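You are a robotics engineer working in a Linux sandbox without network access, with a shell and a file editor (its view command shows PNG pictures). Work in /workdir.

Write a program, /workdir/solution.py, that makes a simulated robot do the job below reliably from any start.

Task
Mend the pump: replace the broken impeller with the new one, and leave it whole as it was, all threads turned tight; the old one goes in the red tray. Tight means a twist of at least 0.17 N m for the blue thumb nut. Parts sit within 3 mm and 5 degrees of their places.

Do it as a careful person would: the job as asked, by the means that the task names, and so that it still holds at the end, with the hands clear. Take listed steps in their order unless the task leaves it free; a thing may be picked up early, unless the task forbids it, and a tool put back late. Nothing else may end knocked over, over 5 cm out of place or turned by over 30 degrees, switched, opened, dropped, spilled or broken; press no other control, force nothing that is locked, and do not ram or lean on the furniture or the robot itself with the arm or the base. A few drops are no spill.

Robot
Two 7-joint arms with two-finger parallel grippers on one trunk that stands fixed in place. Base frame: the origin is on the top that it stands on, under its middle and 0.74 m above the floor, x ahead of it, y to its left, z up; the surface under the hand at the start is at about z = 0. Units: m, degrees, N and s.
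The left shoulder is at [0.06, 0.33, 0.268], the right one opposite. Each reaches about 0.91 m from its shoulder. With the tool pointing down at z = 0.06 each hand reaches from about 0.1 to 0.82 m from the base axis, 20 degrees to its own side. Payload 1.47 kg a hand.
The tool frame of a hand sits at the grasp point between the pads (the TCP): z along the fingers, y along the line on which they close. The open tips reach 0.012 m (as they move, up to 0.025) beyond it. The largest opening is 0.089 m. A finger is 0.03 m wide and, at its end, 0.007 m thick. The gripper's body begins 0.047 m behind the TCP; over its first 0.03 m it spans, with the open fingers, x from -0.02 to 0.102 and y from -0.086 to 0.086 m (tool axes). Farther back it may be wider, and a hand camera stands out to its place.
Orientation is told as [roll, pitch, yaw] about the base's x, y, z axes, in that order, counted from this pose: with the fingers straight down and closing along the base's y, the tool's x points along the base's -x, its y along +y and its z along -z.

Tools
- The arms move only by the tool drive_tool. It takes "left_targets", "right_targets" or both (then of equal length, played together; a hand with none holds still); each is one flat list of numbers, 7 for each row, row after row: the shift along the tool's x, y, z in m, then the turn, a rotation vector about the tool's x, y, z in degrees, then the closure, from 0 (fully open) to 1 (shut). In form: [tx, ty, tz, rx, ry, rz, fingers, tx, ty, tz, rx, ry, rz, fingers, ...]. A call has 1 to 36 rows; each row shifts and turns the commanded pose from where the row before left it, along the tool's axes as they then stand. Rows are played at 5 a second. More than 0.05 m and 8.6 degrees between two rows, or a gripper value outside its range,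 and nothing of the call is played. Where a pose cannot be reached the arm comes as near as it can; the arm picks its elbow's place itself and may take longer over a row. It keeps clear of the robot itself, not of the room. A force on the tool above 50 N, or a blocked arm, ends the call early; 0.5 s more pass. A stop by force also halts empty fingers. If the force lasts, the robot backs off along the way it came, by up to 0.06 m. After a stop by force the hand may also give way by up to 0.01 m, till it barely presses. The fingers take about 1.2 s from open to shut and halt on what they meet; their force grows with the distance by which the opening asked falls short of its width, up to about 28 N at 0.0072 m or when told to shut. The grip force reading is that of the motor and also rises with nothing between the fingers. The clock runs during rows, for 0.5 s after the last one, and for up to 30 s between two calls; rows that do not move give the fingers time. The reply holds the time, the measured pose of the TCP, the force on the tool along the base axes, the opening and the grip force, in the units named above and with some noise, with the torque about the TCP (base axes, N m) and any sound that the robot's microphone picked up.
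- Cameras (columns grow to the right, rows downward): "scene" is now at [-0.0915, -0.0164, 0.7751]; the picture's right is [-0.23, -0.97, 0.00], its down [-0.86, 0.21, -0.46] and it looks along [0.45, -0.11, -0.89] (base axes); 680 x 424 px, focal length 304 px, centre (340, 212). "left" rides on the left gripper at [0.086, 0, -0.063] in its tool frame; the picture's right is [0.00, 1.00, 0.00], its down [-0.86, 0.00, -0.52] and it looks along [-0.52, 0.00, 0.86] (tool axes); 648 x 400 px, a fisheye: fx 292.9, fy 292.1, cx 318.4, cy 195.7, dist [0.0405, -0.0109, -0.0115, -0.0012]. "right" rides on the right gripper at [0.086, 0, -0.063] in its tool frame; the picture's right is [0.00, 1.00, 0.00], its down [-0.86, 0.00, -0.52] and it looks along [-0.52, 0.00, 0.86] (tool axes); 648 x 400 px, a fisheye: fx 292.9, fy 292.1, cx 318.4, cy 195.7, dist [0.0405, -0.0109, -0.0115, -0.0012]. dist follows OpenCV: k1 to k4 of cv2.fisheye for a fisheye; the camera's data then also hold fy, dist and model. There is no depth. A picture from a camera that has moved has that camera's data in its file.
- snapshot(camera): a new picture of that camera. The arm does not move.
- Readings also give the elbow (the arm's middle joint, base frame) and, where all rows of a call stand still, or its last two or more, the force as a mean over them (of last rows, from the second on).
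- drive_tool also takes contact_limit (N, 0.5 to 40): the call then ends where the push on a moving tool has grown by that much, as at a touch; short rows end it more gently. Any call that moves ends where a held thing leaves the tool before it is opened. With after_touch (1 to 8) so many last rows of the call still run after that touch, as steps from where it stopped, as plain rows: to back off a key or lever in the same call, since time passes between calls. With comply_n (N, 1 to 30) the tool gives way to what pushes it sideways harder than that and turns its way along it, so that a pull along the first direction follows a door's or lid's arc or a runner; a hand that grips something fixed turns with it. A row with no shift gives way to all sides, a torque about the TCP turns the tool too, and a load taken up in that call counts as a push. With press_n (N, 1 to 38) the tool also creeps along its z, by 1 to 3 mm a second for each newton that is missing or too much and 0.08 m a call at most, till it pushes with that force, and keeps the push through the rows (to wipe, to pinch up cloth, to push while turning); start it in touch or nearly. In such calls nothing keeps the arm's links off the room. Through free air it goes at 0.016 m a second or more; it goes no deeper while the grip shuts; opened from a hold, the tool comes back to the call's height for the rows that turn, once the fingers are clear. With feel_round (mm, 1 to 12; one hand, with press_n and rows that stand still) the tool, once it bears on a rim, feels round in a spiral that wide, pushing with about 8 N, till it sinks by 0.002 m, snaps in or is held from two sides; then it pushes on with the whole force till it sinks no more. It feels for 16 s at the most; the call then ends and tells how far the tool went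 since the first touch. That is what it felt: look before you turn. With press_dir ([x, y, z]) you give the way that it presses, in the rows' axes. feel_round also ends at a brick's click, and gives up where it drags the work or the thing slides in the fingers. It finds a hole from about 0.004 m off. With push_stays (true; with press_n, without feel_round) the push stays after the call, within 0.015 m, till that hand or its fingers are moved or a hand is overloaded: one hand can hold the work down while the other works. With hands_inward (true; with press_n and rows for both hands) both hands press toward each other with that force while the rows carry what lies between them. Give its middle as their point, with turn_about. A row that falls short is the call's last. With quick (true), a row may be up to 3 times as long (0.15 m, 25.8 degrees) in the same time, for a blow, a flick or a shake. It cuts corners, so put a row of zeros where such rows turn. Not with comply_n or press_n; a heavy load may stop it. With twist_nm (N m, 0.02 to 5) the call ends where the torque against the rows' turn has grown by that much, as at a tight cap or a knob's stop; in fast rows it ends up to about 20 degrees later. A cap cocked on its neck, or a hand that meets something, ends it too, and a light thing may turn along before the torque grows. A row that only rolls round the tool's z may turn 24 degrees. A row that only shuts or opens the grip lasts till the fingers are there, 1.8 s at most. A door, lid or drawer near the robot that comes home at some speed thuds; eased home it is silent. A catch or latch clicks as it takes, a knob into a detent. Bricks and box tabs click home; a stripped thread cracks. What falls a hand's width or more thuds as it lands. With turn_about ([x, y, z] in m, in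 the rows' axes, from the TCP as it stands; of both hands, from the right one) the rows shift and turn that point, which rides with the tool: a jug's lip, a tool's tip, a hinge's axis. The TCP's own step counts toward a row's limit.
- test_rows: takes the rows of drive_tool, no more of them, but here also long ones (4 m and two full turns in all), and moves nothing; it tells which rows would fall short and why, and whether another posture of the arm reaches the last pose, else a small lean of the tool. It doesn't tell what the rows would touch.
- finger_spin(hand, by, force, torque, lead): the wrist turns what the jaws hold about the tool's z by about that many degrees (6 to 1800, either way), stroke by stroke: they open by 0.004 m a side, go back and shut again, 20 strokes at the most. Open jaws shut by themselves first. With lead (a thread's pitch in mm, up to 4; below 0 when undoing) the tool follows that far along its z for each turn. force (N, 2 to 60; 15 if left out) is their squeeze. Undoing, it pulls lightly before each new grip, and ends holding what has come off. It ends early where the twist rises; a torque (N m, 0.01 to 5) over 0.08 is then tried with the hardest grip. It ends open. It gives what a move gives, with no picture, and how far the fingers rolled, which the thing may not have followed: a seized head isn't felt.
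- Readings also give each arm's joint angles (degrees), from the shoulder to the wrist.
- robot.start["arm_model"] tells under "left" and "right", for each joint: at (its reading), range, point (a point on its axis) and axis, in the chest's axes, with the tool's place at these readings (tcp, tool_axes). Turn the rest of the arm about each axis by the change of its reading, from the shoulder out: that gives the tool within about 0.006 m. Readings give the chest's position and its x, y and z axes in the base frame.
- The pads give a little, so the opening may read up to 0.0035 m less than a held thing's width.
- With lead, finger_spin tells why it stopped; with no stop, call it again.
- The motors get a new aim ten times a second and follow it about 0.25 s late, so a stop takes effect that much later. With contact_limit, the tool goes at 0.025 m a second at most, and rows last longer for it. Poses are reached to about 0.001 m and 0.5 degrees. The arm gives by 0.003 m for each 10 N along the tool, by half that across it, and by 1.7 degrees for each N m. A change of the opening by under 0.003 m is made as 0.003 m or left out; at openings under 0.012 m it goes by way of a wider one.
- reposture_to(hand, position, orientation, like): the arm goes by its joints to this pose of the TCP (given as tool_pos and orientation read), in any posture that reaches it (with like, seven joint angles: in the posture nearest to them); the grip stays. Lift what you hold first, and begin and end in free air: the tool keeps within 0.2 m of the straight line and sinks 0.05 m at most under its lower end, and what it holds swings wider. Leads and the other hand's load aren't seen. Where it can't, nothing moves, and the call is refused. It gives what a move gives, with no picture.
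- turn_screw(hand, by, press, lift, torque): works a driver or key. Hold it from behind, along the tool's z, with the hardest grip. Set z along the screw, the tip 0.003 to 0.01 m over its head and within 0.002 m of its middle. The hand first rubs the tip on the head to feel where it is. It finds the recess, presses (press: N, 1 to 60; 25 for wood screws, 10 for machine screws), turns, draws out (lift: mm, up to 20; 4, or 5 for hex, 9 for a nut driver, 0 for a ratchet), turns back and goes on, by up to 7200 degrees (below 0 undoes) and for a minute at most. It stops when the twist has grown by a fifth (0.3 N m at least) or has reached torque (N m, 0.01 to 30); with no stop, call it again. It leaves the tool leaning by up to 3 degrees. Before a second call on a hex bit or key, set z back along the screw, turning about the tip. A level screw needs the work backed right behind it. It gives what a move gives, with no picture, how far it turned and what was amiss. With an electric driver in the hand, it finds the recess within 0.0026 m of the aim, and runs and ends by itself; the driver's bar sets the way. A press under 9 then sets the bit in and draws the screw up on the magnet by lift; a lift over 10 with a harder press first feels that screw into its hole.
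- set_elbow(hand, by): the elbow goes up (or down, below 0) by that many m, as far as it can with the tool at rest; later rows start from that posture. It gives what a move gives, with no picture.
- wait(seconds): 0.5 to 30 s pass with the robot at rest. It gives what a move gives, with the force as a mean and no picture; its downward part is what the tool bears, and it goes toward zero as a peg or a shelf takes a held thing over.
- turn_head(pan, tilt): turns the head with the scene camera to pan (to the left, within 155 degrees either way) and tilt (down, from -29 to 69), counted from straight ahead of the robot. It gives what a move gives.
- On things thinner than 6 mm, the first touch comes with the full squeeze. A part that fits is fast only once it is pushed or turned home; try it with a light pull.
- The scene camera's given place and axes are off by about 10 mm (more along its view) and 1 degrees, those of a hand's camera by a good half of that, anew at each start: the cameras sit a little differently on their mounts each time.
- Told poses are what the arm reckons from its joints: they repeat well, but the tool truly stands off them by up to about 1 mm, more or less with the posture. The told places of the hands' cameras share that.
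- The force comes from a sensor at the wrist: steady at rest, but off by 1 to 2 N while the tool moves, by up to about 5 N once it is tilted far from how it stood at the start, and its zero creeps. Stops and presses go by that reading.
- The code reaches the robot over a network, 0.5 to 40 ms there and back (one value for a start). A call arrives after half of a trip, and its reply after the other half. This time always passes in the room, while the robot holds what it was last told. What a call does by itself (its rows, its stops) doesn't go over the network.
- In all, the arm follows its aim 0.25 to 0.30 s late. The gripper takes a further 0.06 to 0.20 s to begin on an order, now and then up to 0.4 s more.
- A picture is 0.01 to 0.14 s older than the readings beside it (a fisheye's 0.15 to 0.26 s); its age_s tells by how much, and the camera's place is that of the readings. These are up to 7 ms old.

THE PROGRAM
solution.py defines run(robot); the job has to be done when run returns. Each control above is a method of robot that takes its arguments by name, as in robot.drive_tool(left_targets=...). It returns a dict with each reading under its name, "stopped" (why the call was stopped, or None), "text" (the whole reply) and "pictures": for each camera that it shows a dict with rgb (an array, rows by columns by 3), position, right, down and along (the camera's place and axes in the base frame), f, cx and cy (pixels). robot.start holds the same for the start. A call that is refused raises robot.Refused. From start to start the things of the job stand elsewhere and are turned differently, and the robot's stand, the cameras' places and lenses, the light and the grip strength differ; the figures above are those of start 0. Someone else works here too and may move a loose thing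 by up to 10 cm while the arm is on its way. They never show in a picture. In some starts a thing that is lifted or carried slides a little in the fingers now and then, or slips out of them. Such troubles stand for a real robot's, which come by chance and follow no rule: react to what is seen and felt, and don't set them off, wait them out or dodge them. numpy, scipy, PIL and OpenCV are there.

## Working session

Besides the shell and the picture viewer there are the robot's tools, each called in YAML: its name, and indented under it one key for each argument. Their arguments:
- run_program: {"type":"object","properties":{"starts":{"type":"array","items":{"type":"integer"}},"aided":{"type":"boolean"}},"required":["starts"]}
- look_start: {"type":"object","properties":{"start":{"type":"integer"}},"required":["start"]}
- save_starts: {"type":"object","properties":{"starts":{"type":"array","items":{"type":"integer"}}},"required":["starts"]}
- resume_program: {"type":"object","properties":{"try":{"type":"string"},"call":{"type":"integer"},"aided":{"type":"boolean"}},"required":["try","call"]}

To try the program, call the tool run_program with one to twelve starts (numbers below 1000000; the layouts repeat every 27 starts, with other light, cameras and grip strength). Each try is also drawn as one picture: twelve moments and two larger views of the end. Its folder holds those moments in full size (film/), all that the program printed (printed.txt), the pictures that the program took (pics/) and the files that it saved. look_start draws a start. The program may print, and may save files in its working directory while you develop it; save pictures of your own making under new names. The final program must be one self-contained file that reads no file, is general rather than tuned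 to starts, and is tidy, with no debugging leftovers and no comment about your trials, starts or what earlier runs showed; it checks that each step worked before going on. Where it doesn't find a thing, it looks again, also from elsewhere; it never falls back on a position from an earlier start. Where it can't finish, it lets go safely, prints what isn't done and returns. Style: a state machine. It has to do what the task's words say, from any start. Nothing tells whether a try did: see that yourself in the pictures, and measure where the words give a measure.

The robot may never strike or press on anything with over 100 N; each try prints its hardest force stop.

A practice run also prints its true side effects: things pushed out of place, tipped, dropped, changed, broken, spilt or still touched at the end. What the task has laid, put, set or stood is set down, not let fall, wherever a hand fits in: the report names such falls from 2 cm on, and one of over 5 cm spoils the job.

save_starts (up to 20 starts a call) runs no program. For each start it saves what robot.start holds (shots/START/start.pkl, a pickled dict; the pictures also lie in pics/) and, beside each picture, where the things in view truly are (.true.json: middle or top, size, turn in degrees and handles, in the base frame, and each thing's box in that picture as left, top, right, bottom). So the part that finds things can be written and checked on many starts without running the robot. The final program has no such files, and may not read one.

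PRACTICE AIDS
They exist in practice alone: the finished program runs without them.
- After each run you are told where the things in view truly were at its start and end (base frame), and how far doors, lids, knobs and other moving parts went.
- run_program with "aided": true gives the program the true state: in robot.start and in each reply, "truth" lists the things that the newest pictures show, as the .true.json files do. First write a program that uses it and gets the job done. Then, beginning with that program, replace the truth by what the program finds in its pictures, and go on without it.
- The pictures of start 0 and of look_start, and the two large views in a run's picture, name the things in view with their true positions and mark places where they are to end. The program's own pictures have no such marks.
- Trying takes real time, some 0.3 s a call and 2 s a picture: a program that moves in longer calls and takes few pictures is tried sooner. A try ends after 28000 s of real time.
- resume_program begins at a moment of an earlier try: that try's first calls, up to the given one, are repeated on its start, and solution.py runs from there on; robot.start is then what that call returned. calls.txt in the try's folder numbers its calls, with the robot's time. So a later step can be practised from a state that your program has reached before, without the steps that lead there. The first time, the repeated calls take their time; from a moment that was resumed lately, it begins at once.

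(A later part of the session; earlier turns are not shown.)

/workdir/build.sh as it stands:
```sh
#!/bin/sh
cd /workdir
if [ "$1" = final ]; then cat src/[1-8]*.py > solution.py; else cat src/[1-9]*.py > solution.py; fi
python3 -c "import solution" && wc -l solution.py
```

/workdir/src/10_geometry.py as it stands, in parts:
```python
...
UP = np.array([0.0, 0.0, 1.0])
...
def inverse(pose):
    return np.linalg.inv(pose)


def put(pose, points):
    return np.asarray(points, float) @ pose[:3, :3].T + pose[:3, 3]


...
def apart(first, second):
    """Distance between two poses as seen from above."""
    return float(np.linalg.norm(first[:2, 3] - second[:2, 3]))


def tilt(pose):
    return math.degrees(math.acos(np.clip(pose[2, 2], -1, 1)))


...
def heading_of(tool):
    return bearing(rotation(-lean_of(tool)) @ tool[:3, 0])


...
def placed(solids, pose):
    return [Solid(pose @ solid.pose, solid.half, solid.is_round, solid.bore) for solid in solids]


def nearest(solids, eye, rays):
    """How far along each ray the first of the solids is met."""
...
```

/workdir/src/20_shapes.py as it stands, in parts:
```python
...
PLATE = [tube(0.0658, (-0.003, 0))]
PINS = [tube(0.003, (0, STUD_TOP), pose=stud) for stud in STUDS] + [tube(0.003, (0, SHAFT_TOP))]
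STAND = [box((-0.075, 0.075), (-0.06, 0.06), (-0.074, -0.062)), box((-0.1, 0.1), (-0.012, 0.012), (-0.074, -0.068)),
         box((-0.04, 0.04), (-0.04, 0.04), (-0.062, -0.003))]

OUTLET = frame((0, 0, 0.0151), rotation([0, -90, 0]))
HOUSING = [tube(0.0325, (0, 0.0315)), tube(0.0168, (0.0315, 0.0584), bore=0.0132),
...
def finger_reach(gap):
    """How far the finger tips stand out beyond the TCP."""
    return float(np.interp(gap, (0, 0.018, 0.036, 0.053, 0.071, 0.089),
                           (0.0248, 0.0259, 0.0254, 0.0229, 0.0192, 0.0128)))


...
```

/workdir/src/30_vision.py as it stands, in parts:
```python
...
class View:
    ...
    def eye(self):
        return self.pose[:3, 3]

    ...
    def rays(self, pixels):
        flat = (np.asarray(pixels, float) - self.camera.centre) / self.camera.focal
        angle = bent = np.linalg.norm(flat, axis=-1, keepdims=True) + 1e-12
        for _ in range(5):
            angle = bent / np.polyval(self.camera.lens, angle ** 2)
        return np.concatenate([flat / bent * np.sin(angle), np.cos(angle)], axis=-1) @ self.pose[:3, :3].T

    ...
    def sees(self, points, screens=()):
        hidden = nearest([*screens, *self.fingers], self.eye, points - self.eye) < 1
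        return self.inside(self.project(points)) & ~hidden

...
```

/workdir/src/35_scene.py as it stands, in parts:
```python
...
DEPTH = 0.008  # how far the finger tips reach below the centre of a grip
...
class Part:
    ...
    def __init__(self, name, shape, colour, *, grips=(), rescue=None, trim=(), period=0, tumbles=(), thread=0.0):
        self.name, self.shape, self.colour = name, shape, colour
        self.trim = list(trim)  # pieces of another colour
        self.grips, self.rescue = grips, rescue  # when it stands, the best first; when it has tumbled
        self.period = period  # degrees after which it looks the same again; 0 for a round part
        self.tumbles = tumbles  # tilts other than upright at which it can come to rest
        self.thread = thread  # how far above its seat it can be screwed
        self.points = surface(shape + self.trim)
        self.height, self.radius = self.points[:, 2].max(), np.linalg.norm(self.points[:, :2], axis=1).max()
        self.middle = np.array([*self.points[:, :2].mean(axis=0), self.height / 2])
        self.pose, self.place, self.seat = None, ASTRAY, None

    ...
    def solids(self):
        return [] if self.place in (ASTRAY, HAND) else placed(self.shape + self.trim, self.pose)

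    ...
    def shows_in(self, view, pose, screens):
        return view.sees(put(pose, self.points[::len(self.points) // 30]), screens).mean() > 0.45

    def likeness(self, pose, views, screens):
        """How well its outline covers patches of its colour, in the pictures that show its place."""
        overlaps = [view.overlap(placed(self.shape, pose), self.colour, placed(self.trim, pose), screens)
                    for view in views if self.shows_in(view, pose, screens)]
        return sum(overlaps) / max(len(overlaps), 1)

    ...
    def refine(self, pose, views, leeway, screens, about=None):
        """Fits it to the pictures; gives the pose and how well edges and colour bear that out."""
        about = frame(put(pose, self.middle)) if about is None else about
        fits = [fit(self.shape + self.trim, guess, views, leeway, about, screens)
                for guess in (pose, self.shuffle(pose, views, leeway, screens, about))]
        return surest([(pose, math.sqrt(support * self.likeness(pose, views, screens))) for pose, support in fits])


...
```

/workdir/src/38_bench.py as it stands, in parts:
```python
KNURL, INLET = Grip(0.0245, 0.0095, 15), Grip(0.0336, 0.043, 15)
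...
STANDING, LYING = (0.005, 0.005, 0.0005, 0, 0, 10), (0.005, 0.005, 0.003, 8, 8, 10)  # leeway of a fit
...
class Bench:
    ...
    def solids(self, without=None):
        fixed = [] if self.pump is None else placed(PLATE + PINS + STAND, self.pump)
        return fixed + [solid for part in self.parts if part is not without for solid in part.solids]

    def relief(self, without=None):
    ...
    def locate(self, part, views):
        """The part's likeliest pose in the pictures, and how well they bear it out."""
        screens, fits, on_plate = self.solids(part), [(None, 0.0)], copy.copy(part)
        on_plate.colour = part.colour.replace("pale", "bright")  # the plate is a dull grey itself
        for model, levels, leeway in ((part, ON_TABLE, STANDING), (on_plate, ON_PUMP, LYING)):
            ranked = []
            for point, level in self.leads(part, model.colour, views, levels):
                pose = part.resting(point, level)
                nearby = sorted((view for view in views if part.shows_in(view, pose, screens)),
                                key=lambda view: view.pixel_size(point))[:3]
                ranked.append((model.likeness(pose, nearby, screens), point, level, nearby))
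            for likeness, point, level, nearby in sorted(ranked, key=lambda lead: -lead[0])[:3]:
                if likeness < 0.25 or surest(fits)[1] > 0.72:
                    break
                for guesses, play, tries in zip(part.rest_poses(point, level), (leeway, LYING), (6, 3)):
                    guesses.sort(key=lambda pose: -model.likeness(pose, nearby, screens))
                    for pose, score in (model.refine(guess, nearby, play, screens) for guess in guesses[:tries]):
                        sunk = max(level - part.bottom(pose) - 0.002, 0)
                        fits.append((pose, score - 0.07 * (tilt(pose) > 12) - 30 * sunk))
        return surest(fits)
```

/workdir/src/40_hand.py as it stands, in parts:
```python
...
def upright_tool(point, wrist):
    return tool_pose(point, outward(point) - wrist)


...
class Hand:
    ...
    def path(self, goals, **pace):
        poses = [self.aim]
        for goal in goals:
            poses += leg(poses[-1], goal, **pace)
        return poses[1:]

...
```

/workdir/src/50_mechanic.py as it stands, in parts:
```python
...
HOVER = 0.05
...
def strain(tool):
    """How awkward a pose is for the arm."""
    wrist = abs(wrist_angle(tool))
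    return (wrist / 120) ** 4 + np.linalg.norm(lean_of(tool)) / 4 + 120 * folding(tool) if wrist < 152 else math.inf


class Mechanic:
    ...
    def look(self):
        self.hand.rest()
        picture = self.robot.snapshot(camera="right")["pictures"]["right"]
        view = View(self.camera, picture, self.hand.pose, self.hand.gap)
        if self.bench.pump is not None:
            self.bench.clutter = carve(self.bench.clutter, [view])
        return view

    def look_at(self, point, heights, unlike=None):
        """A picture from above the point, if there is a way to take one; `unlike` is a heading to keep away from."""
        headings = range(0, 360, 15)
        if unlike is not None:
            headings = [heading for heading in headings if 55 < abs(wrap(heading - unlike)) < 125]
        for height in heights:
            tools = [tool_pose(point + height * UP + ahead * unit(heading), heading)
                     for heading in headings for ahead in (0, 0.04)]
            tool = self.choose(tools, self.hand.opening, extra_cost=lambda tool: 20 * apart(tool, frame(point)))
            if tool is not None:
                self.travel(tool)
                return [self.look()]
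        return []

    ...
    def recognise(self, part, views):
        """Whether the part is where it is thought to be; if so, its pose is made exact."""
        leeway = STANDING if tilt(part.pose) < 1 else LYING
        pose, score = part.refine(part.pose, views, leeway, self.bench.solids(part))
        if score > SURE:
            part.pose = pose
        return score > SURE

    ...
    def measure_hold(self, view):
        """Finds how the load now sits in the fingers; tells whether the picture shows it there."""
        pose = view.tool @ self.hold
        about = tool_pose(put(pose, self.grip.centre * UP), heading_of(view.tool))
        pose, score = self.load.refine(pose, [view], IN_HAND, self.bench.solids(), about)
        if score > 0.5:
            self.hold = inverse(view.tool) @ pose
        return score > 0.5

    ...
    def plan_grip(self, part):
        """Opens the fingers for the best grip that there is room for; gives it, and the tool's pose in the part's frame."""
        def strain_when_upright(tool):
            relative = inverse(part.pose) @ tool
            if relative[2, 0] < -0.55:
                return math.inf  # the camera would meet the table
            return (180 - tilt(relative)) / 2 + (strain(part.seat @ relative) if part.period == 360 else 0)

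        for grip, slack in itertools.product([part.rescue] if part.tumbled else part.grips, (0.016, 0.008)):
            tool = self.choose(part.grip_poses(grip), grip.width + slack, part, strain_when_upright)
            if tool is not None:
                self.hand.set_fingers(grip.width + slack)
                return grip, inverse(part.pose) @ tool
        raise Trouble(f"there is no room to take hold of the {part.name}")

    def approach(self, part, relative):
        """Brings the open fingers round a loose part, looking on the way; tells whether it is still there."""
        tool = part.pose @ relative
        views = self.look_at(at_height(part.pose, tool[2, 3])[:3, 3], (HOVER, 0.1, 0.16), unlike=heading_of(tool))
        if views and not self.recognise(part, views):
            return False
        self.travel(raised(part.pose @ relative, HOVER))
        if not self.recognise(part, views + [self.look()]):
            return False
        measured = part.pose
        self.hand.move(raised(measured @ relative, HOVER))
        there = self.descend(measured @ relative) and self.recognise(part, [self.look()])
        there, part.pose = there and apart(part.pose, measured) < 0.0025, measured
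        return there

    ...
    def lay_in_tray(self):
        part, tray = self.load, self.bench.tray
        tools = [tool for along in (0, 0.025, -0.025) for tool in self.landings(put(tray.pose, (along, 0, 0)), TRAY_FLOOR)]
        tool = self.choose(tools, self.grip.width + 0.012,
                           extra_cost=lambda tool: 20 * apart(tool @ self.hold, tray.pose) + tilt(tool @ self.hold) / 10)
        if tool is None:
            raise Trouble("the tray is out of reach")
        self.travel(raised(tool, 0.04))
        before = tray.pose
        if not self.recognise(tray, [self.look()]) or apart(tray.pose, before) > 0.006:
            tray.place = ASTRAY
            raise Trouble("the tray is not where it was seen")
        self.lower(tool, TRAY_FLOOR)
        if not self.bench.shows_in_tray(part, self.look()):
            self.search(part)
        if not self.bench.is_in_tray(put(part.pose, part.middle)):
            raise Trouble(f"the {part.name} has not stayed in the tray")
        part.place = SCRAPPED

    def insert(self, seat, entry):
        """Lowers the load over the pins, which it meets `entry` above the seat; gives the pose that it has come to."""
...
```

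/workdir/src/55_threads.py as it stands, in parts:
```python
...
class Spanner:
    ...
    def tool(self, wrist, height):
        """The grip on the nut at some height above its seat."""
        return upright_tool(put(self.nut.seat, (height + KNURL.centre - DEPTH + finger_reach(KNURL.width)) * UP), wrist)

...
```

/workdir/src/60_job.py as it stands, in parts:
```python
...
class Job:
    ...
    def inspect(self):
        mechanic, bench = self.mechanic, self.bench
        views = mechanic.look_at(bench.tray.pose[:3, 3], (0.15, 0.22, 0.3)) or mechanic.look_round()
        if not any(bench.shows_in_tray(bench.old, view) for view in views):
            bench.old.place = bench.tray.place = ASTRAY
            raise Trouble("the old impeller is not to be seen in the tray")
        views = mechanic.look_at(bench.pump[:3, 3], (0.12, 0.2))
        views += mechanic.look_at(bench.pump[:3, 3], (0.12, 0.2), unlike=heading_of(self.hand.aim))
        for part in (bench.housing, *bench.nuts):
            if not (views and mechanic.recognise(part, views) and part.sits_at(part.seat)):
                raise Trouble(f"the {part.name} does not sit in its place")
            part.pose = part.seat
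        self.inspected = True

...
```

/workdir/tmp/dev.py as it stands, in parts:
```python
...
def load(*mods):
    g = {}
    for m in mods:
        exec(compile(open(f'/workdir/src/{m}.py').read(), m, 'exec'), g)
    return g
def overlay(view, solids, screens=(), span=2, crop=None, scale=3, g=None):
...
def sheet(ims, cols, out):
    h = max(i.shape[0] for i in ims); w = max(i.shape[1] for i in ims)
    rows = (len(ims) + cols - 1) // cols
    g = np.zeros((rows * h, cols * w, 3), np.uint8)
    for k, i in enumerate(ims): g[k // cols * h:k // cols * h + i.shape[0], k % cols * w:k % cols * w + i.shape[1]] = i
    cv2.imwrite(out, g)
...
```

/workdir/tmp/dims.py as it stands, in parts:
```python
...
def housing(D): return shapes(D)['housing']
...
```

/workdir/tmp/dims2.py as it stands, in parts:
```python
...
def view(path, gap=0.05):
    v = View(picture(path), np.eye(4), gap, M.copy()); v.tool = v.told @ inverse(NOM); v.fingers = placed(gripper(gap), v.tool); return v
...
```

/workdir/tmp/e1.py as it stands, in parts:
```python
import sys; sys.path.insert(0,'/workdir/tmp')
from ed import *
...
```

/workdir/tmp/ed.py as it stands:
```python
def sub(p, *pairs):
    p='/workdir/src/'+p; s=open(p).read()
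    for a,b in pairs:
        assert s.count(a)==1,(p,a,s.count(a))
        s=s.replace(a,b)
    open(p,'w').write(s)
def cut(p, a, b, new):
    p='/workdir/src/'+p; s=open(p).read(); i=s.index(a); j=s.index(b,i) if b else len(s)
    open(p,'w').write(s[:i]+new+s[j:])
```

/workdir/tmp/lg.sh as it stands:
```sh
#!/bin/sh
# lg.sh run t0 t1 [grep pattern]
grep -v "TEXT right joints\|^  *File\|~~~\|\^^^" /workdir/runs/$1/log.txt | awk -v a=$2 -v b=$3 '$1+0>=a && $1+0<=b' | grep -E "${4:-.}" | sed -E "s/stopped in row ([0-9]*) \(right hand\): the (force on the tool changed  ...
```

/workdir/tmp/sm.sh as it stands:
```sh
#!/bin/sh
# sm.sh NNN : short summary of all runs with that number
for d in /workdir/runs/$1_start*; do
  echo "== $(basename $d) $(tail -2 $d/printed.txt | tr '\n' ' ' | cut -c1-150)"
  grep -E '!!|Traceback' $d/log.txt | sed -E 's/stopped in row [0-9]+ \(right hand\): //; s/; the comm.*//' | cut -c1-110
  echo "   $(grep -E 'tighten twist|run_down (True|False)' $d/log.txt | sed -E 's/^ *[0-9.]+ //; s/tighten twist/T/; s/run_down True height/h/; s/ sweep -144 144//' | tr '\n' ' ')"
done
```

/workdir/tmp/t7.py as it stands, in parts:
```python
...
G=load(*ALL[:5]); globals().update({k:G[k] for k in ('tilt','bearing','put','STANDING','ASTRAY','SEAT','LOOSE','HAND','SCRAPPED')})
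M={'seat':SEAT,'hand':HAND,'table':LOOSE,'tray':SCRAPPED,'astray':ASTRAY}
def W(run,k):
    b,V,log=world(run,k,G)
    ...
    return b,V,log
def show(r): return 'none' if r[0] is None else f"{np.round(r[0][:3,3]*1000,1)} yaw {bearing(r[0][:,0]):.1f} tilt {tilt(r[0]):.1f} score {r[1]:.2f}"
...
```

```bash
cd /workdir && tmp/sm.sh 024 | cut -c1-200 | uniq -f2 && for s in 3 5 8; do echo; grep -E "twist_nm|run_down T" runs/024_start$s/log.txt | awk '/run_down/{print n, last; n=0; next}{n++; last=$0}' | sed -E 's/ +[0-9.]+ +#[0-9]+ drive.*Tz/ Tz/; s/stopped in row ([0-9]+).*/row \1/'; done; tmp/lg.sh 024_start5 770 812 | grep -E "Tz|twist" | sed -E 's/.*Tz ([-0-9.]+) gap 0.0([0-9]+).*/\1/' | tr '\n' ' '
```

```text
== 024_start21 Not done: nut lying loose, not on its seat; nut lying loose, not on its seat; nut lying loose, not on its seat; housing lying loose, not on its seat; 
 407.2 !! fit_new: the new impeller is not where it was seen
   
== 024_start3 The pump is mended. end 865.0 
 265.6 !! remove_nut: the force on the tool passed its limit at 50 N (the readings are from after the
   h 0.4 h 0.4 h 0.4 T 0.38 T 0.30 T 0.35 
== 024_start5 The pump is mended. end 830.1 
   h 0.4 h 0.4 h 0.4 T 0.28 T 0.30 T 0.28 
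== 024_start8 The pump is mended. end 846.0 
   h 0.4 h 0.4 h 0.4 T 0.27 T 0.34 T 0.29 

8 Tz -0.11 gap 0.0249 J [22, 17, -19] row 7
8 Tz -0.12 gap 0.0241 J [34, 16, -7] row 9
8 Tz -0.05 gap 0.0241 J [21, 17, -8] row 9

8 Tz -0.1 gap 0.0245 J [15, 11, -19] row 8
8 Tz 0.04 gap 0.0247 J [36, 18, -7] row 8
8 Tz -0.18 gap 0.024 J [21, 17, -9] row 9

8 Tz -0.04 gap 0.0244 J [-10, -8, -1] row 7
8 Tz -0.11 gap 0.0241 J [13, 6, -2] row 9
8 Tz -0.1 gap 0.0248 J [7, 5, -9] row 7
-0.18 0.0 -0.01 0.0 0.0 -0.01 -0.04 0.0 0.07 0.18 0.17 0.12 0.05 0.27  785.6 tighten twist 0.28 -0.01 0.0 0.0 -0.01 -0.01 -0.03 0.0 0.12 0.0 0.2 0.23 0.29  798.3 tighten twist 0.30 -0.01 -0.02 -0.01 0.0 0.0 0.13 0.28  806.8 tighten twist 0.28 -0.01 -0.01 
```

```bash
cd /workdir && t=$(grep '!!' runs/024_start3/log.txt | head -1 | awk '{print int($1)}'); tmp/lg.sh 024_start3 $((t-18)) $((t+12)); echo; t=$(grep '!!' runs/024_start21/log.txt | head -1 | awk '{print int($1)}'); tmp/lg.sh 024_start21 $((t-18)) $((t+1))
```

```text
 247.6 #124 d16 [196.7,78.1,47.8] [-0.2,0.0,-74.8] F [-0.4,0.0,-0.2] Tz 0.0 gap 0.0249 J [6,-2,-32] 
 248.7 look 13 [196.8,78.2,47.7] w-34 lean[-0.1,0.2]
 248.7 measure_hold nut 0.85 [-0.4,-0.0,27.6] tilt0.2 yaw137.3 err[-0.2,-0.2,0.6] tt0 ty-15
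 251.2 #127 d10 {c3.5} [196.9,78.7,28.0] [-0.1,0.3,-74.7] F [-0.4,-0.3,0.3] Tz 0.0 gap 0.0249 J [6,-3,-32] STOP9 as was asked; the commanded p
 252.4 #128 d1 [196.9,78.7,27.9] [-0.1,0.3,-74.7] F [-0.1,-0.3,-0.4] Tz 0.0 gap 0.036 J [6,-3,-32] 
 253.2 #129 d1 [196.5,78.1,63.5] [0.0,0.3,-74.7] F [0.0,0.5,-0.2] Tz -0.01 gap 0.036 J [7,-2,-33] 
 253.2 release lying loose
 254.2 look 14 [196.6,78.0,63.1] w-34 lean[0.3,0.2]
 254.2 recognise nut n1 0.86 [196.8,78.2,0.1] yaw-22.0 tilt0.0 err[-0.2,0.2,-0.4] tt0 ty-15
 254.2 next_state -> REMOVE_NUT call 131
 255.8 #133 d1 [196.6,78.0,63.1] [-0.1,0.3,-74.7] F [-0.1,0.3,-0.3] Tz -0.01 gap 0.04 J [7,-2,-33] 
 261.2 #134 d24 [96.5,-73.8,162.3] [-0.3,0.2,117.8] F [0.1,-0.1,0.0] Tz -0.01 gap 0.04 J [28,22,126] 
 262.9 #135 d6 {c5.0} [96.6,-73.0,131.8] [-0.3,0.2,117.9] F [0.2,0.0,-0.3] Tz 0.0 gap 0.04 J [30,24,126] 
 264.8 #136 d1 [96.6,-73.1,131.6] [-0.2,0.2,117.9] F [-0.4,-0.7,0.4] Tz 0.07 gap 0.0244 J [30,24,126] 
 265.6 #137 d13 [96.1,-72.5,130.1] [-0.3,0.1,122.6] F [-0.6,-0.3,1.0] Tz 0.09 gap 0.0241 J [30,23,122] STOP2 force on the tool passed its l
 265.6 !! remove_nut: STOP2 force on the tool passed its l
 268.2 #139 d1 [96.1,-72.6,129.9] [-0.2,0.2,122.6] F [0.0,0.1,-0.3] Tz 0.0 gap 0.036 J [30,23,122] 
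 272.2 #140 d17 [290.1,-380.6,358.8] [-0.2,0.0,-135.1] F [0.0,0.0,0.0] Tz 0.0 gap 0.036 J [-33,-34,-4] 
 273.2 look 15 [289.8,-380.3,358.7] w-57 lean[0.1,0.1]
 276.1 #143 d11 [289.0,-140.2,360.1] [-0.1,0.0,-135.2] F [0.0,0.1,-0.4] Tz 0.0 gap 0.036 J [-28,-18,17] 

 389.6 #198 d20 [184.0,-369.5,89.1] [-0.1,-16.2,165.1] F [0.3,0.9,-0.4] Tz 0.06 gap 0.0152 J [-24,-18,13] 
 390.6 look 19 [184.1,-369.5,89.2] w-3 lean[4.4,15.6]
 390.6 recognise tray n1 0.60 [176.7,-366.7,0.7] yaw82.0 tilt0.0 err[-0.3,0.3,0.2] tt0 ty82
 394.6 #201 d17 {c3.5} [184.7,-369.4,49.4] [-0.1,-16.3,165.0] F [0.0,0.5,0.2] Tz 0.02 gap 0.0152 J [-28,-22,13] STOP16 as was asked; the commanded p
 395.8 #202 d1 [184.7,-369.4,49.4] [-0.1,-16.3,165.0] F [-0.1,0.2,-0.3] Tz 0.03 gap 0.0285 J [-28,-22,13] 
 396.5 #203 d1 [185.1,-368.9,83.7] [-0.1,-16.1,165.0] F [0.2,0.9,-0.7] Tz 0.06 gap 0.0285 J [-24,-19,13] 
 396.5 release lying loose
 397.5 look 20 [185.2,-369.2,84.3] w-2 lean[4.3,15.7]
 397.5 next_state -> FIT_NEW call 205
 397.5 choose none
 397.5 choose none
 397.5 choose [116.0,-72.5,42.1] w61 lean[0.0,-0.0]
 398.9 #207 d1 [185.2,-369.2,84.3] [-0.1,-16.3,165.0] F [0.1,0.8,-0.1] Tz 0.05 gap 0.0324 J [-24,-19,13] 
 398.9 choose [87.7,-44.2,92.1] w-51 lean[0.0,-0.0]
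 404.2 #209 d23 [87.7,-43.9,90.2] [-0.3,-0.4,-45.0] F [0.2,0.0,0.0] Tz 0.02 gap 0.0324 J [-75,-72,3] 
 406.2 #210 set_e 0 {'hand': 'right','by': 0.3} [87.7,-44.2,90.3] [-0.3,-0.3,-45.1] F [0.3,-0.1,0.1] Tz 0.01 gap 0.0324 J [-24,-15,-40] 
 406.2 TEXT right hand out of reach,approached as far as the arm can: row 1
 407.2 look 21 [87.7,-44.1,90.6] w-50 lean[-0.4,-0.1]
 407.2 recognise new impeller n1 0.00 [116.4,-72.0,0.5] yaw-12.4 tilt0.0 err[0.4,1.0,-0.0] tt0 ty-103
 407.2 !! fit_new: the new impeller is not where it was seen
```

```bash
cd /workdir && cat tmp/t7.py; cat tmp/dev.py; cat tmp/mont.py | head -30
```

```text
import sys,time; sys.path.insert(0,'tmp')
from dev import *
G=load(*ALL[:5]); globals().update({k:G[k] for k in ('tilt','bearing','put','STANDING','ASTRAY','SEAT','LOOSE','HAND','SCRAPPED')})
M={'seat':SEAT,'hand':HAND,'table':LOOSE,'tray':SCRAPPED,'astray':ASTRAY}
def W(run,k):
    b,V,log=world(run,k,G)
    for p in b.parts: p.place=M.get(p.place,p.place)
    return b,V,log
def show(r): return 'none' if r[0] is None else f"{np.round(r[0][:3,3]*1000,1)} yaw {bearing(r[0][:,0]):.1f} tilt {tilt(r[0]):.1f} score {r[1]:.2f}"
if __name__=='__main__':
    b,V,log=W('020_start10',16); h=b.housing
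    t=time.time(); r=h.refine(h.pose,[V[16]],STANDING,b.solids(h)); print(show(r),time.time()-t)
    h.place=ASTRAY
    for ks in ([16],[17,18],[17,18,19],[17,18,19,20]):
        t=time.time(); print(ks,show(b.locate(h,[V[k] for k in ks])),time.time()-t)
    for run in ('020_start3','020_start10'):
        b,V,log=W(run,12); o=b.old; o.place=LOOSE
        print('old',show(o.refine(o.pose,[V[12]],STANDING,b.solids(o))), [ (np.round(p,3),l) for p,l in b.leads(o,[V[12]],G['ON_TABLE'])])
    for run in ('020_start3','020_start10','020_start1','020_start21'):
        b,V,log=W(run,10); b.clutter=G['carve'](b.clutter,[V[k] for k in range(11)]); b.new.place=b.tray.place=ASTRAY
        for p in b.parts[:5]: p.place=SEAT; p.pose=p.seat
        b.account_for(b.solids())
        for p in (b.new,b.tray):
            t=time.time(); print(run,p.name,show(b.locate(p,[V[k] for k in range(11)])),round(time.time()-t,1))
import sys, pickle, json, glob, numpy as np, cv2
def load(*mods):
    g = {}
    for m in mods:
        exec(compile(open(f'/workdir/src/{m}.py').read(), m, 'exec'), g)
    return g
def overlay(view, solids, screens=(), span=2, crop=None, scale=3, g=None):
    im = np.clip(view.rgb[..., ::-1], 0, 255).astype(np.uint8)
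    P, sl, off, clear = view.match_edges(solids, screens, span)
    uv = view.project(P) if len(P) else np.zeros((0, 2))
    if crop is None:
        lo = np.maximum(uv.min(0) - 15, 0).astype(int); hi = (uv.max(0) + 15).astype(int); crop = (*lo, *hi)
    im = cv2.resize(im[crop[1]:crop[3], crop[0]:crop[2]], None, fx=scale, fy=scale, interpolation=cv2.INTER_CUBIC)
    for p, o, c in zip(uv, off, clear):
        q = (p - crop[:2] + 0.5) * scale - 0.5
        col = (0, 255, 0) if c > 0.3 and abs(o) < 0.5 else (0, 255, 255) if c > 0.3 and abs(o) < 1 else (0, 0, 255) if c > 0.3 else (255, 0, 255)
        cv2.circle(im, tuple(int(v * 16) for v in q), 16, col, -1, cv2.LINE_AA, 4)
    return im
def sheet(ims, cols, out):
    h = max(i.shape[0] for i in ims); w = max(i.shape[1] for i in ims)
    rows = (len(ims) + cols - 1) // cols
    g = np.zeros((rows * h, cols * w, 3), np.uint8)
    for k, i in enumerate(ims): g[k // cols * h:k // cols * h + i.shape[0], k % cols * w:k % cols * w + i.shape[1]] = i
    cv2.imwrite(out, g)
def picture(path):
    d = json.load(open(path[:-4] + '.json')); d['rgb'] = cv2.imread(path)[..., ::-1].copy(); return d
def things(e):
    t = e['truth']; return t['things'] if isinstance(t, dict) else t
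def world(run, k, G):
    """Bench and views of a run as they were at look k."""
    log = pickle.load(open(f'/workdir/runs/{run}/log.pkl', 'rb'))
    cam = G['Camera'](log[0]['pic'], log[0]['tool']); cam.mount = log[-1]['mount']; cam.table = log[-1]['table']
    b = G['Bench'](); e = log[k]; b.place_pump(log[-1]['pump']); b.clutter = e['clutter'].astype(float)
    for p, (pose, place) in zip(b.parts, e['parts']): p.pose, p.place = pose, place
    class Vs:
        def __getitem__(s, i): e = log[i]; return G['View'](cam, e['pic'], e['tool'], e['gap'])
    return b, Vs(), log
ALL = ('10_geometry', '20_shapes', '30_vision', '35_scene', '38_bench', '40_hand', '50_mechanic')
def heat(H, s=3): return cv2.resize(cv2.applyColorMap((np.sqrt(np.clip(H[::-1, ::-1] / 0.3, 0, 1)) * 255).astype(np.uint8), cv2.COLORMAP_TURBO), None, fx=s, fy=s, interpolation=cv2.INTER_NEAREST)
import sys,cv2,numpy as np
out,cols,scale=sys.argv[1],int(sys.argv[2]),float(sys.argv[3])
ims=[]
for f in sys.argv[4:]:
    crop=None
    if '@' in f: f,c=f.split('@'); crop=[int(v) for v in c.split(',')]
    im=cv2.imread(f)
    if crop: im=im[crop[1]:crop[3],crop[0]:crop[2]]
    im=cv2.resize(im,None,fx=scale,fy=scale,interpolation=cv2.INTER_CUBIC if scale>1 else cv2.INTER_AREA)
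    p=f.split('/')
    cv2.putText(im,(p[1]+' ' if len(p)>2 else '')+p[-1][:-4],(3,14),0,0.45,(0,255,255),1)
    ims.append(im)
h=max(i.shape[0] for i in ims); w=max(i.shape[1] for i in ims)
rows=(len(ims)+cols-1)//cols
g=np.zeros((rows*h,cols*w,3),np.uint8)
for k,i in enumerate(ims): g[k//cols*h:k//cols*h+i.shape[0],k%cols*w:k%cols*w+i.shape[1]]=i
cv2.imwrite(out,g)
```

```bash
cd /workdir && cat > tmp/lk.py <<'EOF'
# lk.py RUN scale cols k1 k2 ... : sheet of the program's looks -> tmp/o.png
import sys,pickle,cv2,numpy as np
sys.path.insert(0,'/workdir/tmp')
from dev import sheet
log=pickle.load(open(f'/workdir/runs/{sys.argv[1]}/log.pkl','rb')); s=float(sys.argv[2]); ims=[]
for k in sys.argv[4:]:
    crop=None
    if '@' in k: k,c=k.split('@'); crop=[int(v) for v in c.split(',')]
    im=np.ascontiguousarray(np.asarray(log[int(k)]['pic']['rgb'])[...,::-1]).astype(np.uint8)
    if crop: im=im[crop[1]:crop[3],crop[0]:crop[2]]
    im=cv2.resize(im,None,fx=s,fy=s,interpolation=cv2.INTER_CUBIC if s>1 else cv2.INTER_AREA)
    cv2.putText(im,k,(3,14),0,0.5,(0,255,255),1); ims.append(im)
sheet(ims,int(sys.argv[3]),'/workdir/tmp/o.png')
EOF
python3 tmp/lk.py 024_start21 0.75 2 21 25 26 3; tmp/lg.sh 024_start21 407 440 "look|locate|recog|choose"
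```

```text
 407.2 look 21 [87.7,-44.1,90.6] w-50 lean[-0.4,-0.1]
 407.2 recognise new impeller n1 0.00 [116.4,-72.0,0.5] yaw-12.4 tilt0.0 err[0.4,1.0,-0.0] tt0 ty-103
 413.9 look 22 [289.6,-380.2,359.0] w-57 lean[-0.2,0.1]
 417.7 look 23 [290.4,-139.7,360.2] w-5 lean[-0.1,0.1]
 421.1 look 24 [230.4,59.9,360.8] w-19 lean[0.2,-0.1]
 421.1 recognise nut n3 0.88 [266.8,-187.5,0.2] yaw133.9 tilt0.0 err[-0.2,-0.5,-0.3] tt0 ty-71
 421.1 recognise nut n3 0.90 [321.5,47.7,-0.0] yaw-89.7 tilt0.0 err[-0.5,-0.3,-0.5] tt0 ty-89
 421.1 recognise nut n3 0.87 [187.5,97.6,-0.1] yaw64.6 tilt0.0 err[-0.5,-0.4,-0.6] tt0 ty-45
 421.1 recognise housing n3 0.87 [288.0,148.0,-0.0] yaw-93.9 tilt0.0 err[0.2,-0.0,0.2] tt0 ty-94
 421.1 recognise tray n3 0.83 [176.8,-367.5,0.6] yaw82.0 tilt0.0 truth none
 421.1 choose [116.0,-72.5,220.0] w-12 lean[0.0,-0.0]
 426.9 look 25 [115.9,-72.4,220.5] w-12 lean[0.1,-0.2]
 426.9 choose [116.0,-72.5,220.0] w48 lean[0.0,-0.0]
 430.7 look 26 [116.1,-71.9,220.5] w48 lean[0.0,0.1]
 430.7 locate new impeller n2 0.91 [115.9,-72.7,0.5] yaw-13.3 tilt0.0 err[-0.1,0.3,-0.0] tt0 ty-103
 430.7 choose none
 430.7 choose none
 430.7 choose [115.9,-72.7,42.1] w61 lean[0.0,-0.0]
 436.6 choose [87.6,-44.5,92.1] w-51 lean[0.0,-0.0]
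```

View /workdir/tmp/o.png

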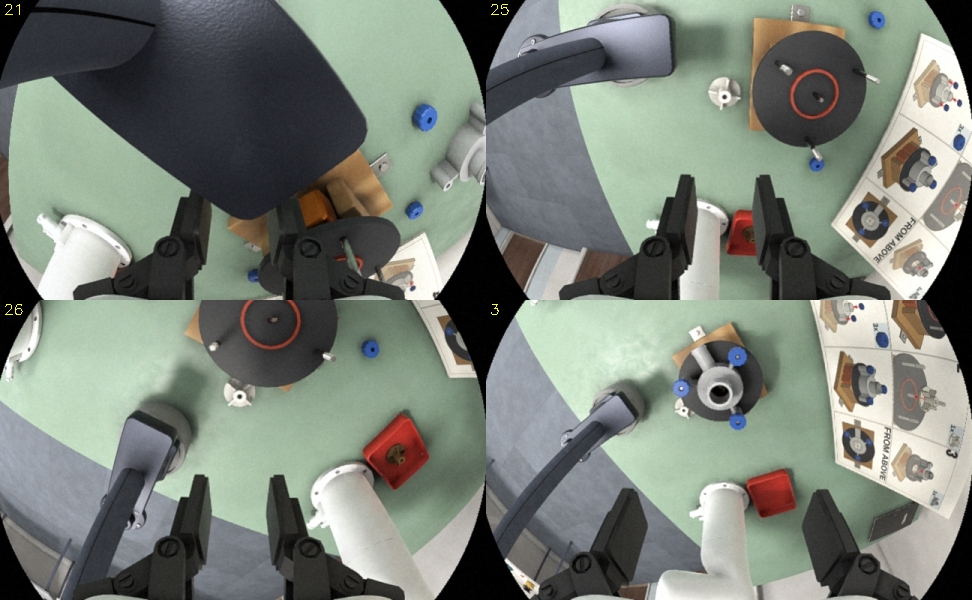

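```bash
cd /workdir && cat > tmp/t9.py <<'EOF'
import sys; sys.path.insert(0,'tmp')
from t7 import *
b,V,log=W('024_start21',25)
def tri(obs):
    A=np.zeros((3,3)); r=np.zeros(3)
    for k,p in obs:
        v=V[k]; d=v.rays(np.array(p,float)); M=np.eye(3)-np.outer(d,d); A+=M; r+=M@v.eye
    return np.round(np.linalg.solve(A,r),3)
print(tri([(25,(245,21)),(26,(180,147)),(3,((617-486)/.75,(392-300)/.75))]), tri([(25,(249,99)),(26,(237,169)),(3,((639-486)/.75,(415-300)/.75))]))
box,tube,frame=G['box'],G['tube'],G['frame']
R=[box((-0.12,0.04),(-0.03,0.03),(0,0.11)), tube(0.045,(0,0.27),pose=frame((0.06,-0.33,0))), tube(0.045,(0,0.27),pose=frame((0.06,0.33,0)))]
sheet([overlay(V[k],R,crop=(0,0,648,400),scale=0.75) for k in (25,26,3,23)],2,'tmp/o.png')
EOF
python3 tmp/t9.py
```

```text
[0.069 0.026 0.092] [ 0.07  -0.026  0.086]
```

View /workdir/tmp/o.png

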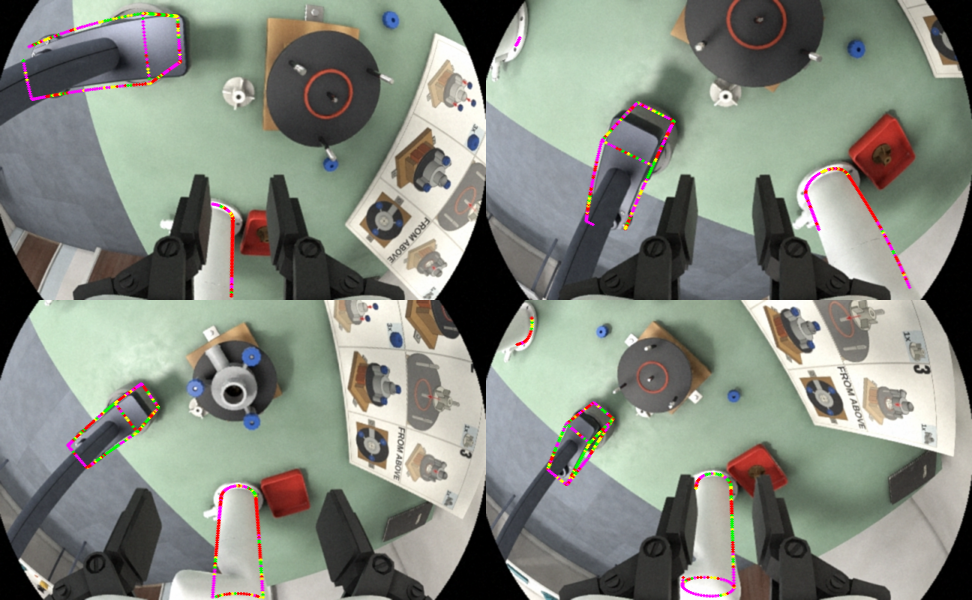

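```bash
cd /workdir && cat > tmp/e1.py <<'EOF'
import sys; sys.path.insert(0,'/workdir/tmp')
from ed import *
sub('20_shapes.py',
 ('''OUTLET = frame(''', '''MAST_FOOT = [box((-0.12, 0.072), (-0.03, 0.03), (0, 0.1))]
COLUMNS = [tube(0.045, (0, 0.27), pose=frame(post)) for post in (SHOULDER, LEFT_SHOULDER)]

OUTLET = frame('''))
sub('38_bench.py',
 ('''        fixed = [] if self.pump is None else placed(PLATE + PINS + STAND, self.pump)
        return fixed + [solid for part in self.parts if part is not without for solid in part.solids]
''', '''        pump = [] if self.pump is None else placed(PLATE + PINS + STAND, self.pump)
        return MAST_FOOT + pump + [solid for part in self.parts if part is not without for solid in part.solids]

    def screens(self, without=None):
        """All that is known to hide things from the camera."""
        return COLUMNS + self.solids(without)
'''),
 ('screens, fits, on_plate = self.solids(part),', 'screens, fits, on_plate = self.screens(part),'))
sub('35_scene.py',
 ('''        return view.sees(put(pose, self.points[::len(self.points) // 30]), screens).mean() > 0.45''',
  '''        return view.sees(put(pose, self.marks), screens).mean() > 0.45'''),
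 ('''        self.height, self.radius =''', '''        self.marks = self.points[::len(self.points) // 30]
        self.height, self.radius ='''))
sub('50_mechanic.py',
 ('''    def look_at(self, point, heights, unlike=None):
        """A picture from above the point, if there is a way to take one; `unlike` is a heading to keep away from."""
''', '''    def blindness(self, tool, points, part):
        """The share of the points that other things than the part would hide from the camera."""
        eye = (tool @ self.camera.mount)[:3, 3]
        return np.mean(nearest(self.bench.screens(part), eye, points - eye) < 1)

    def look_at(self, point, heights, unlike=None, part=None):
        """A picture from above the point, if there is a way to take one; `unlike` is a heading to keep away from."""
        points = put(part.pose, part.marks) if part else point[None]

        def drawback(tool):
            return 20 * apart(tool, frame(point)) + 6 * self.blindness(tool, points, part)

'''),
 ('extra_cost=lambda tool: 20 * apart(tool, frame(point)))', 'extra_cost=drawback)'),
 ('leeway, self.bench.solids(part))', 'leeway, self.bench.screens(part))'),
 ('IN_HAND, self.bench.solids(), about)', 'IN_HAND, self.bench.screens(), about)'),
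 ('''        def strain_when_upright(tool):
            relative = inverse(part.pose) @ tool
            if relative[2, 0] < -0.55:
                return math.inf  # the camera would meet the table
            return (180 - tilt(relative)) / 2 + (strain(part.seat @ relative) if part.period == 360 else 0)
''', '''        def drawback(tool):
            relative = inverse(part.pose) @ tool
            if relative[2, 0] < -0.55:
                return math.inf  # with the part upright, the camera would meet the table
            later = (180 - tilt(relative)) / 2 + (strain(part.seat @ relative) if part.period == 360 else 0)
            return later + 6 * self.blindness(tool, put(part.pose, part.marks), part)
'''),
 ('part, strain_when_upright)', 'part, drawback)'),
 ('''(HOVER, 0.1, 0.16), unlike=heading_of(tool))
''', '''(HOVER, 0.1, 0.16), heading_of(tool), part)
        views = [view for view in views if part.shows_in(view, part.pose, self.bench.screens(part))]
'''))
sub('55_threads.py',
 ('''        """The grip on the nut at some height above its seat."""
        return upright_tool(put(self.nut.seat, (height + KNURL.centre - DEPTH + finger_reach(KNURL.width)) * UP), wrist)''',
  '''        """The grip on the nut at some height above its seat, with the finger tips well clear of the housing."""
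        tips = max(height + KNURL.centre - DEPTH, 0.0035)
        return upright_tool(put(self.nut.seat, (tips + finger_reach(KNURL.width)) * UP), wrist)'''))
sub('60_job.py',
 ('(0.15, 0.22, 0.3)) or mechanic', '(0.15, 0.22, 0.3), part=bench.tray) or mechanic'))
EOF
python3 tmp/e1.py && ./build.sh && echo "024_start21 024_start3 024_start5 024_start8" > resume.txt && grep "\->" runs/024_start21/log.txt | head -8; grep "\->" runs/024_start5/log.txt
```

```text
1612 solution.py
   8.6 next_state -> SURVEY call 3
  42.8 next_state -> REMOVE_NUT call 43
 158.1 next_state -> REMOVE_NUT call 87
 255.7 next_state -> REMOVE_NUT call 131
 351.9 next_state -> REMOVE_HOUSING call 175
 373.0 next_state -> SCRAP_OLD call 190
 397.5 next_state -> FIT_NEW call 205
 421.1 next_state -> SEARCH call 222
  10.3 next_state -> SURVEY call 3
  45.4 next_state -> REMOVE_NUT call 43
 156.1 next_state -> REMOVE_NUT call 87
 252.0 next_state -> REMOVE_NUT call 131
 344.1 next_state -> REMOVE_HOUSING call 175
 366.6 next_state -> SCRAP_OLD call 190
 391.4 next_state -> FIT_NEW call 205
 420.0 next_state -> FIT_HOUSING call 230
 453.7 next_state -> PLACE_NUT call 255
 481.3 next_state -> RUN_DOWN call 280
 561.1 next_state -> PLACE_NUT call 310
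 593.6 next_state -> RUN_DOWN call 336
 664.4 next_state -> PLACE_NUT call 365
 691.2 next_state -> RUN_DOWN call 390
 772.2 next_state -> TIGHTEN call 419
 787.5 next_state -> TIGHTEN call 433
 800.3 next_state -> TIGHTEN call 446
 808.7 next_state -> INSPECT call 454
 824.0 next_state -> FINISH call 466
```

```bash
cd /workdir && cat > tmp/sc.sh <<'EOF'
#!/bin/sh
# lowest scores per kind for runs matching prefix
cat /workdir/runs/$1_start*/log.txt | grep -E " (recognise|measure_hold|locate) " | sed -E 's/ impeller//; s/ n[0-9]+ / /' | awk '{k=$2" "$3; a[k]=a[k]" "$4} END{for(k in a){n=split(a[k],v," "); cmd="sort -n | head -9 | tr \"\\n\" \" \""; printf "%s (%d): ", k, n; fflush(); for(i=1;i<=n;i++) print v[i] | cmd; close(cmd); print ""}}' | sort
EOF
chmod +x tmp/sc.sh; tmp/sc.sh 024; cat > tmp/t9.py <<'EOF'
import sys; sys.path.insert(0,'tmp')
from t7 import *
ims=[]
for run in ('024_start21','024_start3','024_start5','024_start8'):
    log=pickle.load(open(f'runs/{run}/log.pkl','rb')); k=[i for i,e in enumerate(log) if e['load']=='old impeller'][0]
    b,V,log=W(run,k); v=V[k]; held=G['placed'](b.old.shape,v.tool@log[k]['hold'])
    for scr in ([],held):
        S=b.screens(b.tray)+scr
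        r=b.tray.refine(b.tray.pose,[v],STANDING,S); print(run,show(r),round(b.tray.likeness(r[0],[v],S),2))
    ims.append(overlay(v,G['placed'](b.tray.shape,r[0]),S,crop=(100,50,560,400),scale=1))
sheet(ims,2,'tmp/o.png')
EOF
python3 tmp/t9.py
```

```text
locate new (14): 0.88 0.88 0.88 0.89 0.90 0.90 0.90 0.90 0.91 
locate tray (4): 0.78 0.82 0.84 0.84 
measure_hold housing (7): 0.67 0.73 0.74 0.75 0.75 0.85 0.89 
measure_hold new (3): 0.80 0.81 0.85 
measure_hold nut (21): 0.60 0.75 0.84 0.84 0.85 0.85 0.85 0.85 0.86 
recognise housing (29): 0.79 0.79 0.80 0.80 0.80 0.81 0.82 0.82 0.83 
recognise new (23): 0.00 0.00 0.00 0.00 0.00 0.00 0.00 0.00 0.00 
recognise nut (89): 0.73 0.79 0.79 0.81 0.82 0.82 0.82 0.83 0.83 
recognise tray (15): 0.60 0.70 0.71 0.76 0.83 0.83 0.83 0.85 0.85 
024_start21 [ 176.7 -366.7    0.7] yaw 82.0 tilt 0.0 score 0.60 0.9
024_start21 [ 176.7 -366.7    0.7] yaw 82.1 tilt 0.0 score 0.63 0.96
024_start3 [ 360.4 -447.3    0.6] yaw 122.2 tilt 0.0 score 0.71 0.85
024_start3 [ 360.4 -447.3    0.7] yaw 122.2 tilt 0.0 score 0.76 0.96
024_start5 [ 296.9 -397.4    1. ] yaw 170.4 tilt 0.0 score 0.76 0.86
024_start5 [ 296.9 -397.4    1. ] yaw 170.4 tilt 0.0 score 0.81 0.97
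024_start8 [ 349.5 -441.1    0.6] yaw 138.9 tilt 0.0 score 0.70 0.84
024_start8 [ 349.5 -441.1    0.6] yaw 138.9 tilt 0.0 score 0.75 0.95
```

View /workdir/tmp/o.png

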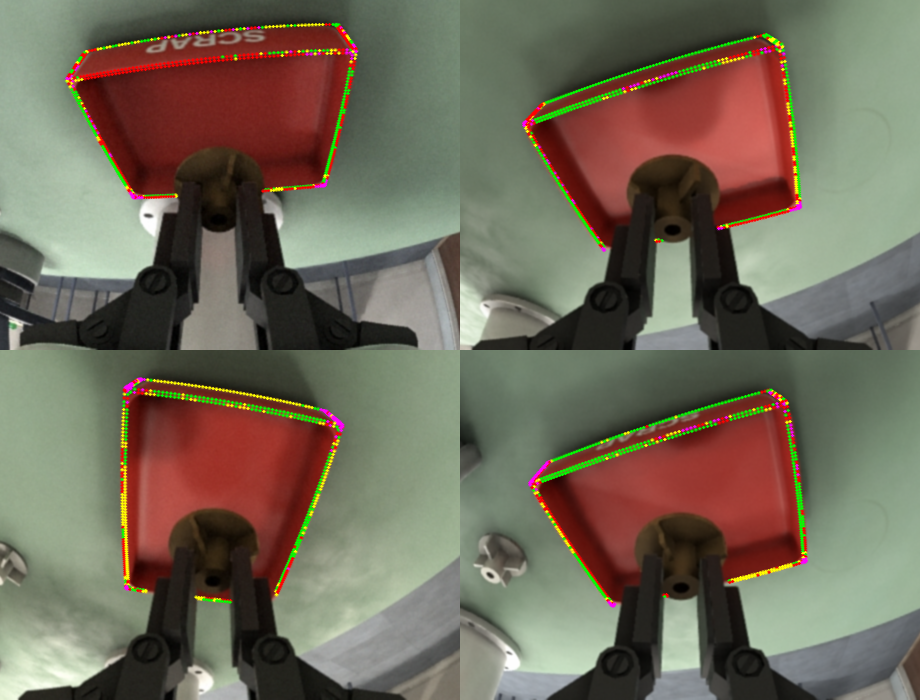

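```bash
cd /workdir && cat > tmp/e1.py <<'EOF'
import sys; sys.path.insert(0,'/workdir/tmp')
from ed import *
sub('50_mechanic.py',
 ('''        before = tray.pose
        if not self.recognise(tray, [self.look()]) or apart(tray.pose, before) > 0.006:
''', '''        if tray.likeness(tray.pose, [self.look()], self.bench.screens(tray)) < 0.7:
'''))
EOF
python3 tmp/e1.py && ./build.sh
```

```text
1611 solution.py
```

resume_program:
  try: "024_start21"
  call: 205
  aided: true

```text
start 21: the program ran to its end; ended at 876 s after 284 calls; force stops 0; side effects: none; picture: runs/025_start21/film.png
truly, at the start (base frame, m): new impeller middle [0.116, -0.073, 0.012], turned -103.0 degrees; pump housing middle [0.21, -0.047, 0.103], turned -90.0 degrees; blue thumb nut middle [0.21, -0.103, 0.113], turned -90.0 degrees; blue thumb nut middle [0.253, -0.02, 0.113], turned -90.0 degrees; blue thumb nut middle [0.167, -0.02, 0.113], turned -90.0 degrees; red tray inside top [0.177, -0.367, 0.004], turned 82.0 degrees; pump leaflet middle [0.484, -0.17, 0.133], turned -100.0 degrees; red tray middle [0.177, -0.367, 0.013], turned 82.0 degrees
truly, at the end (base frame, m): pump housing middle [0.211, -0.047, 0.103], turned -90.0 degrees; blue thumb nut middle [0.21, -0.103, 0.113], turned -59.0 degrees; blue thumb nut middle [0.253, -0.02, 0.113], turned -116.0 degrees; blue thumb nut middle [0.167, -0.02, 0.113], turned -20.0 degrees; broken impeller middle [0.174, -0.367, 0.016], turned 148.0 degrees; red tray inside top [0.177, -0.367, 0.004], turned 82.0 degrees; pump leaflet middle [0.484, -0.17, 0.133], turned -100.0 degrees
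resumed FIT_NEW 0.02
The pump is mended.
end 876.4
```

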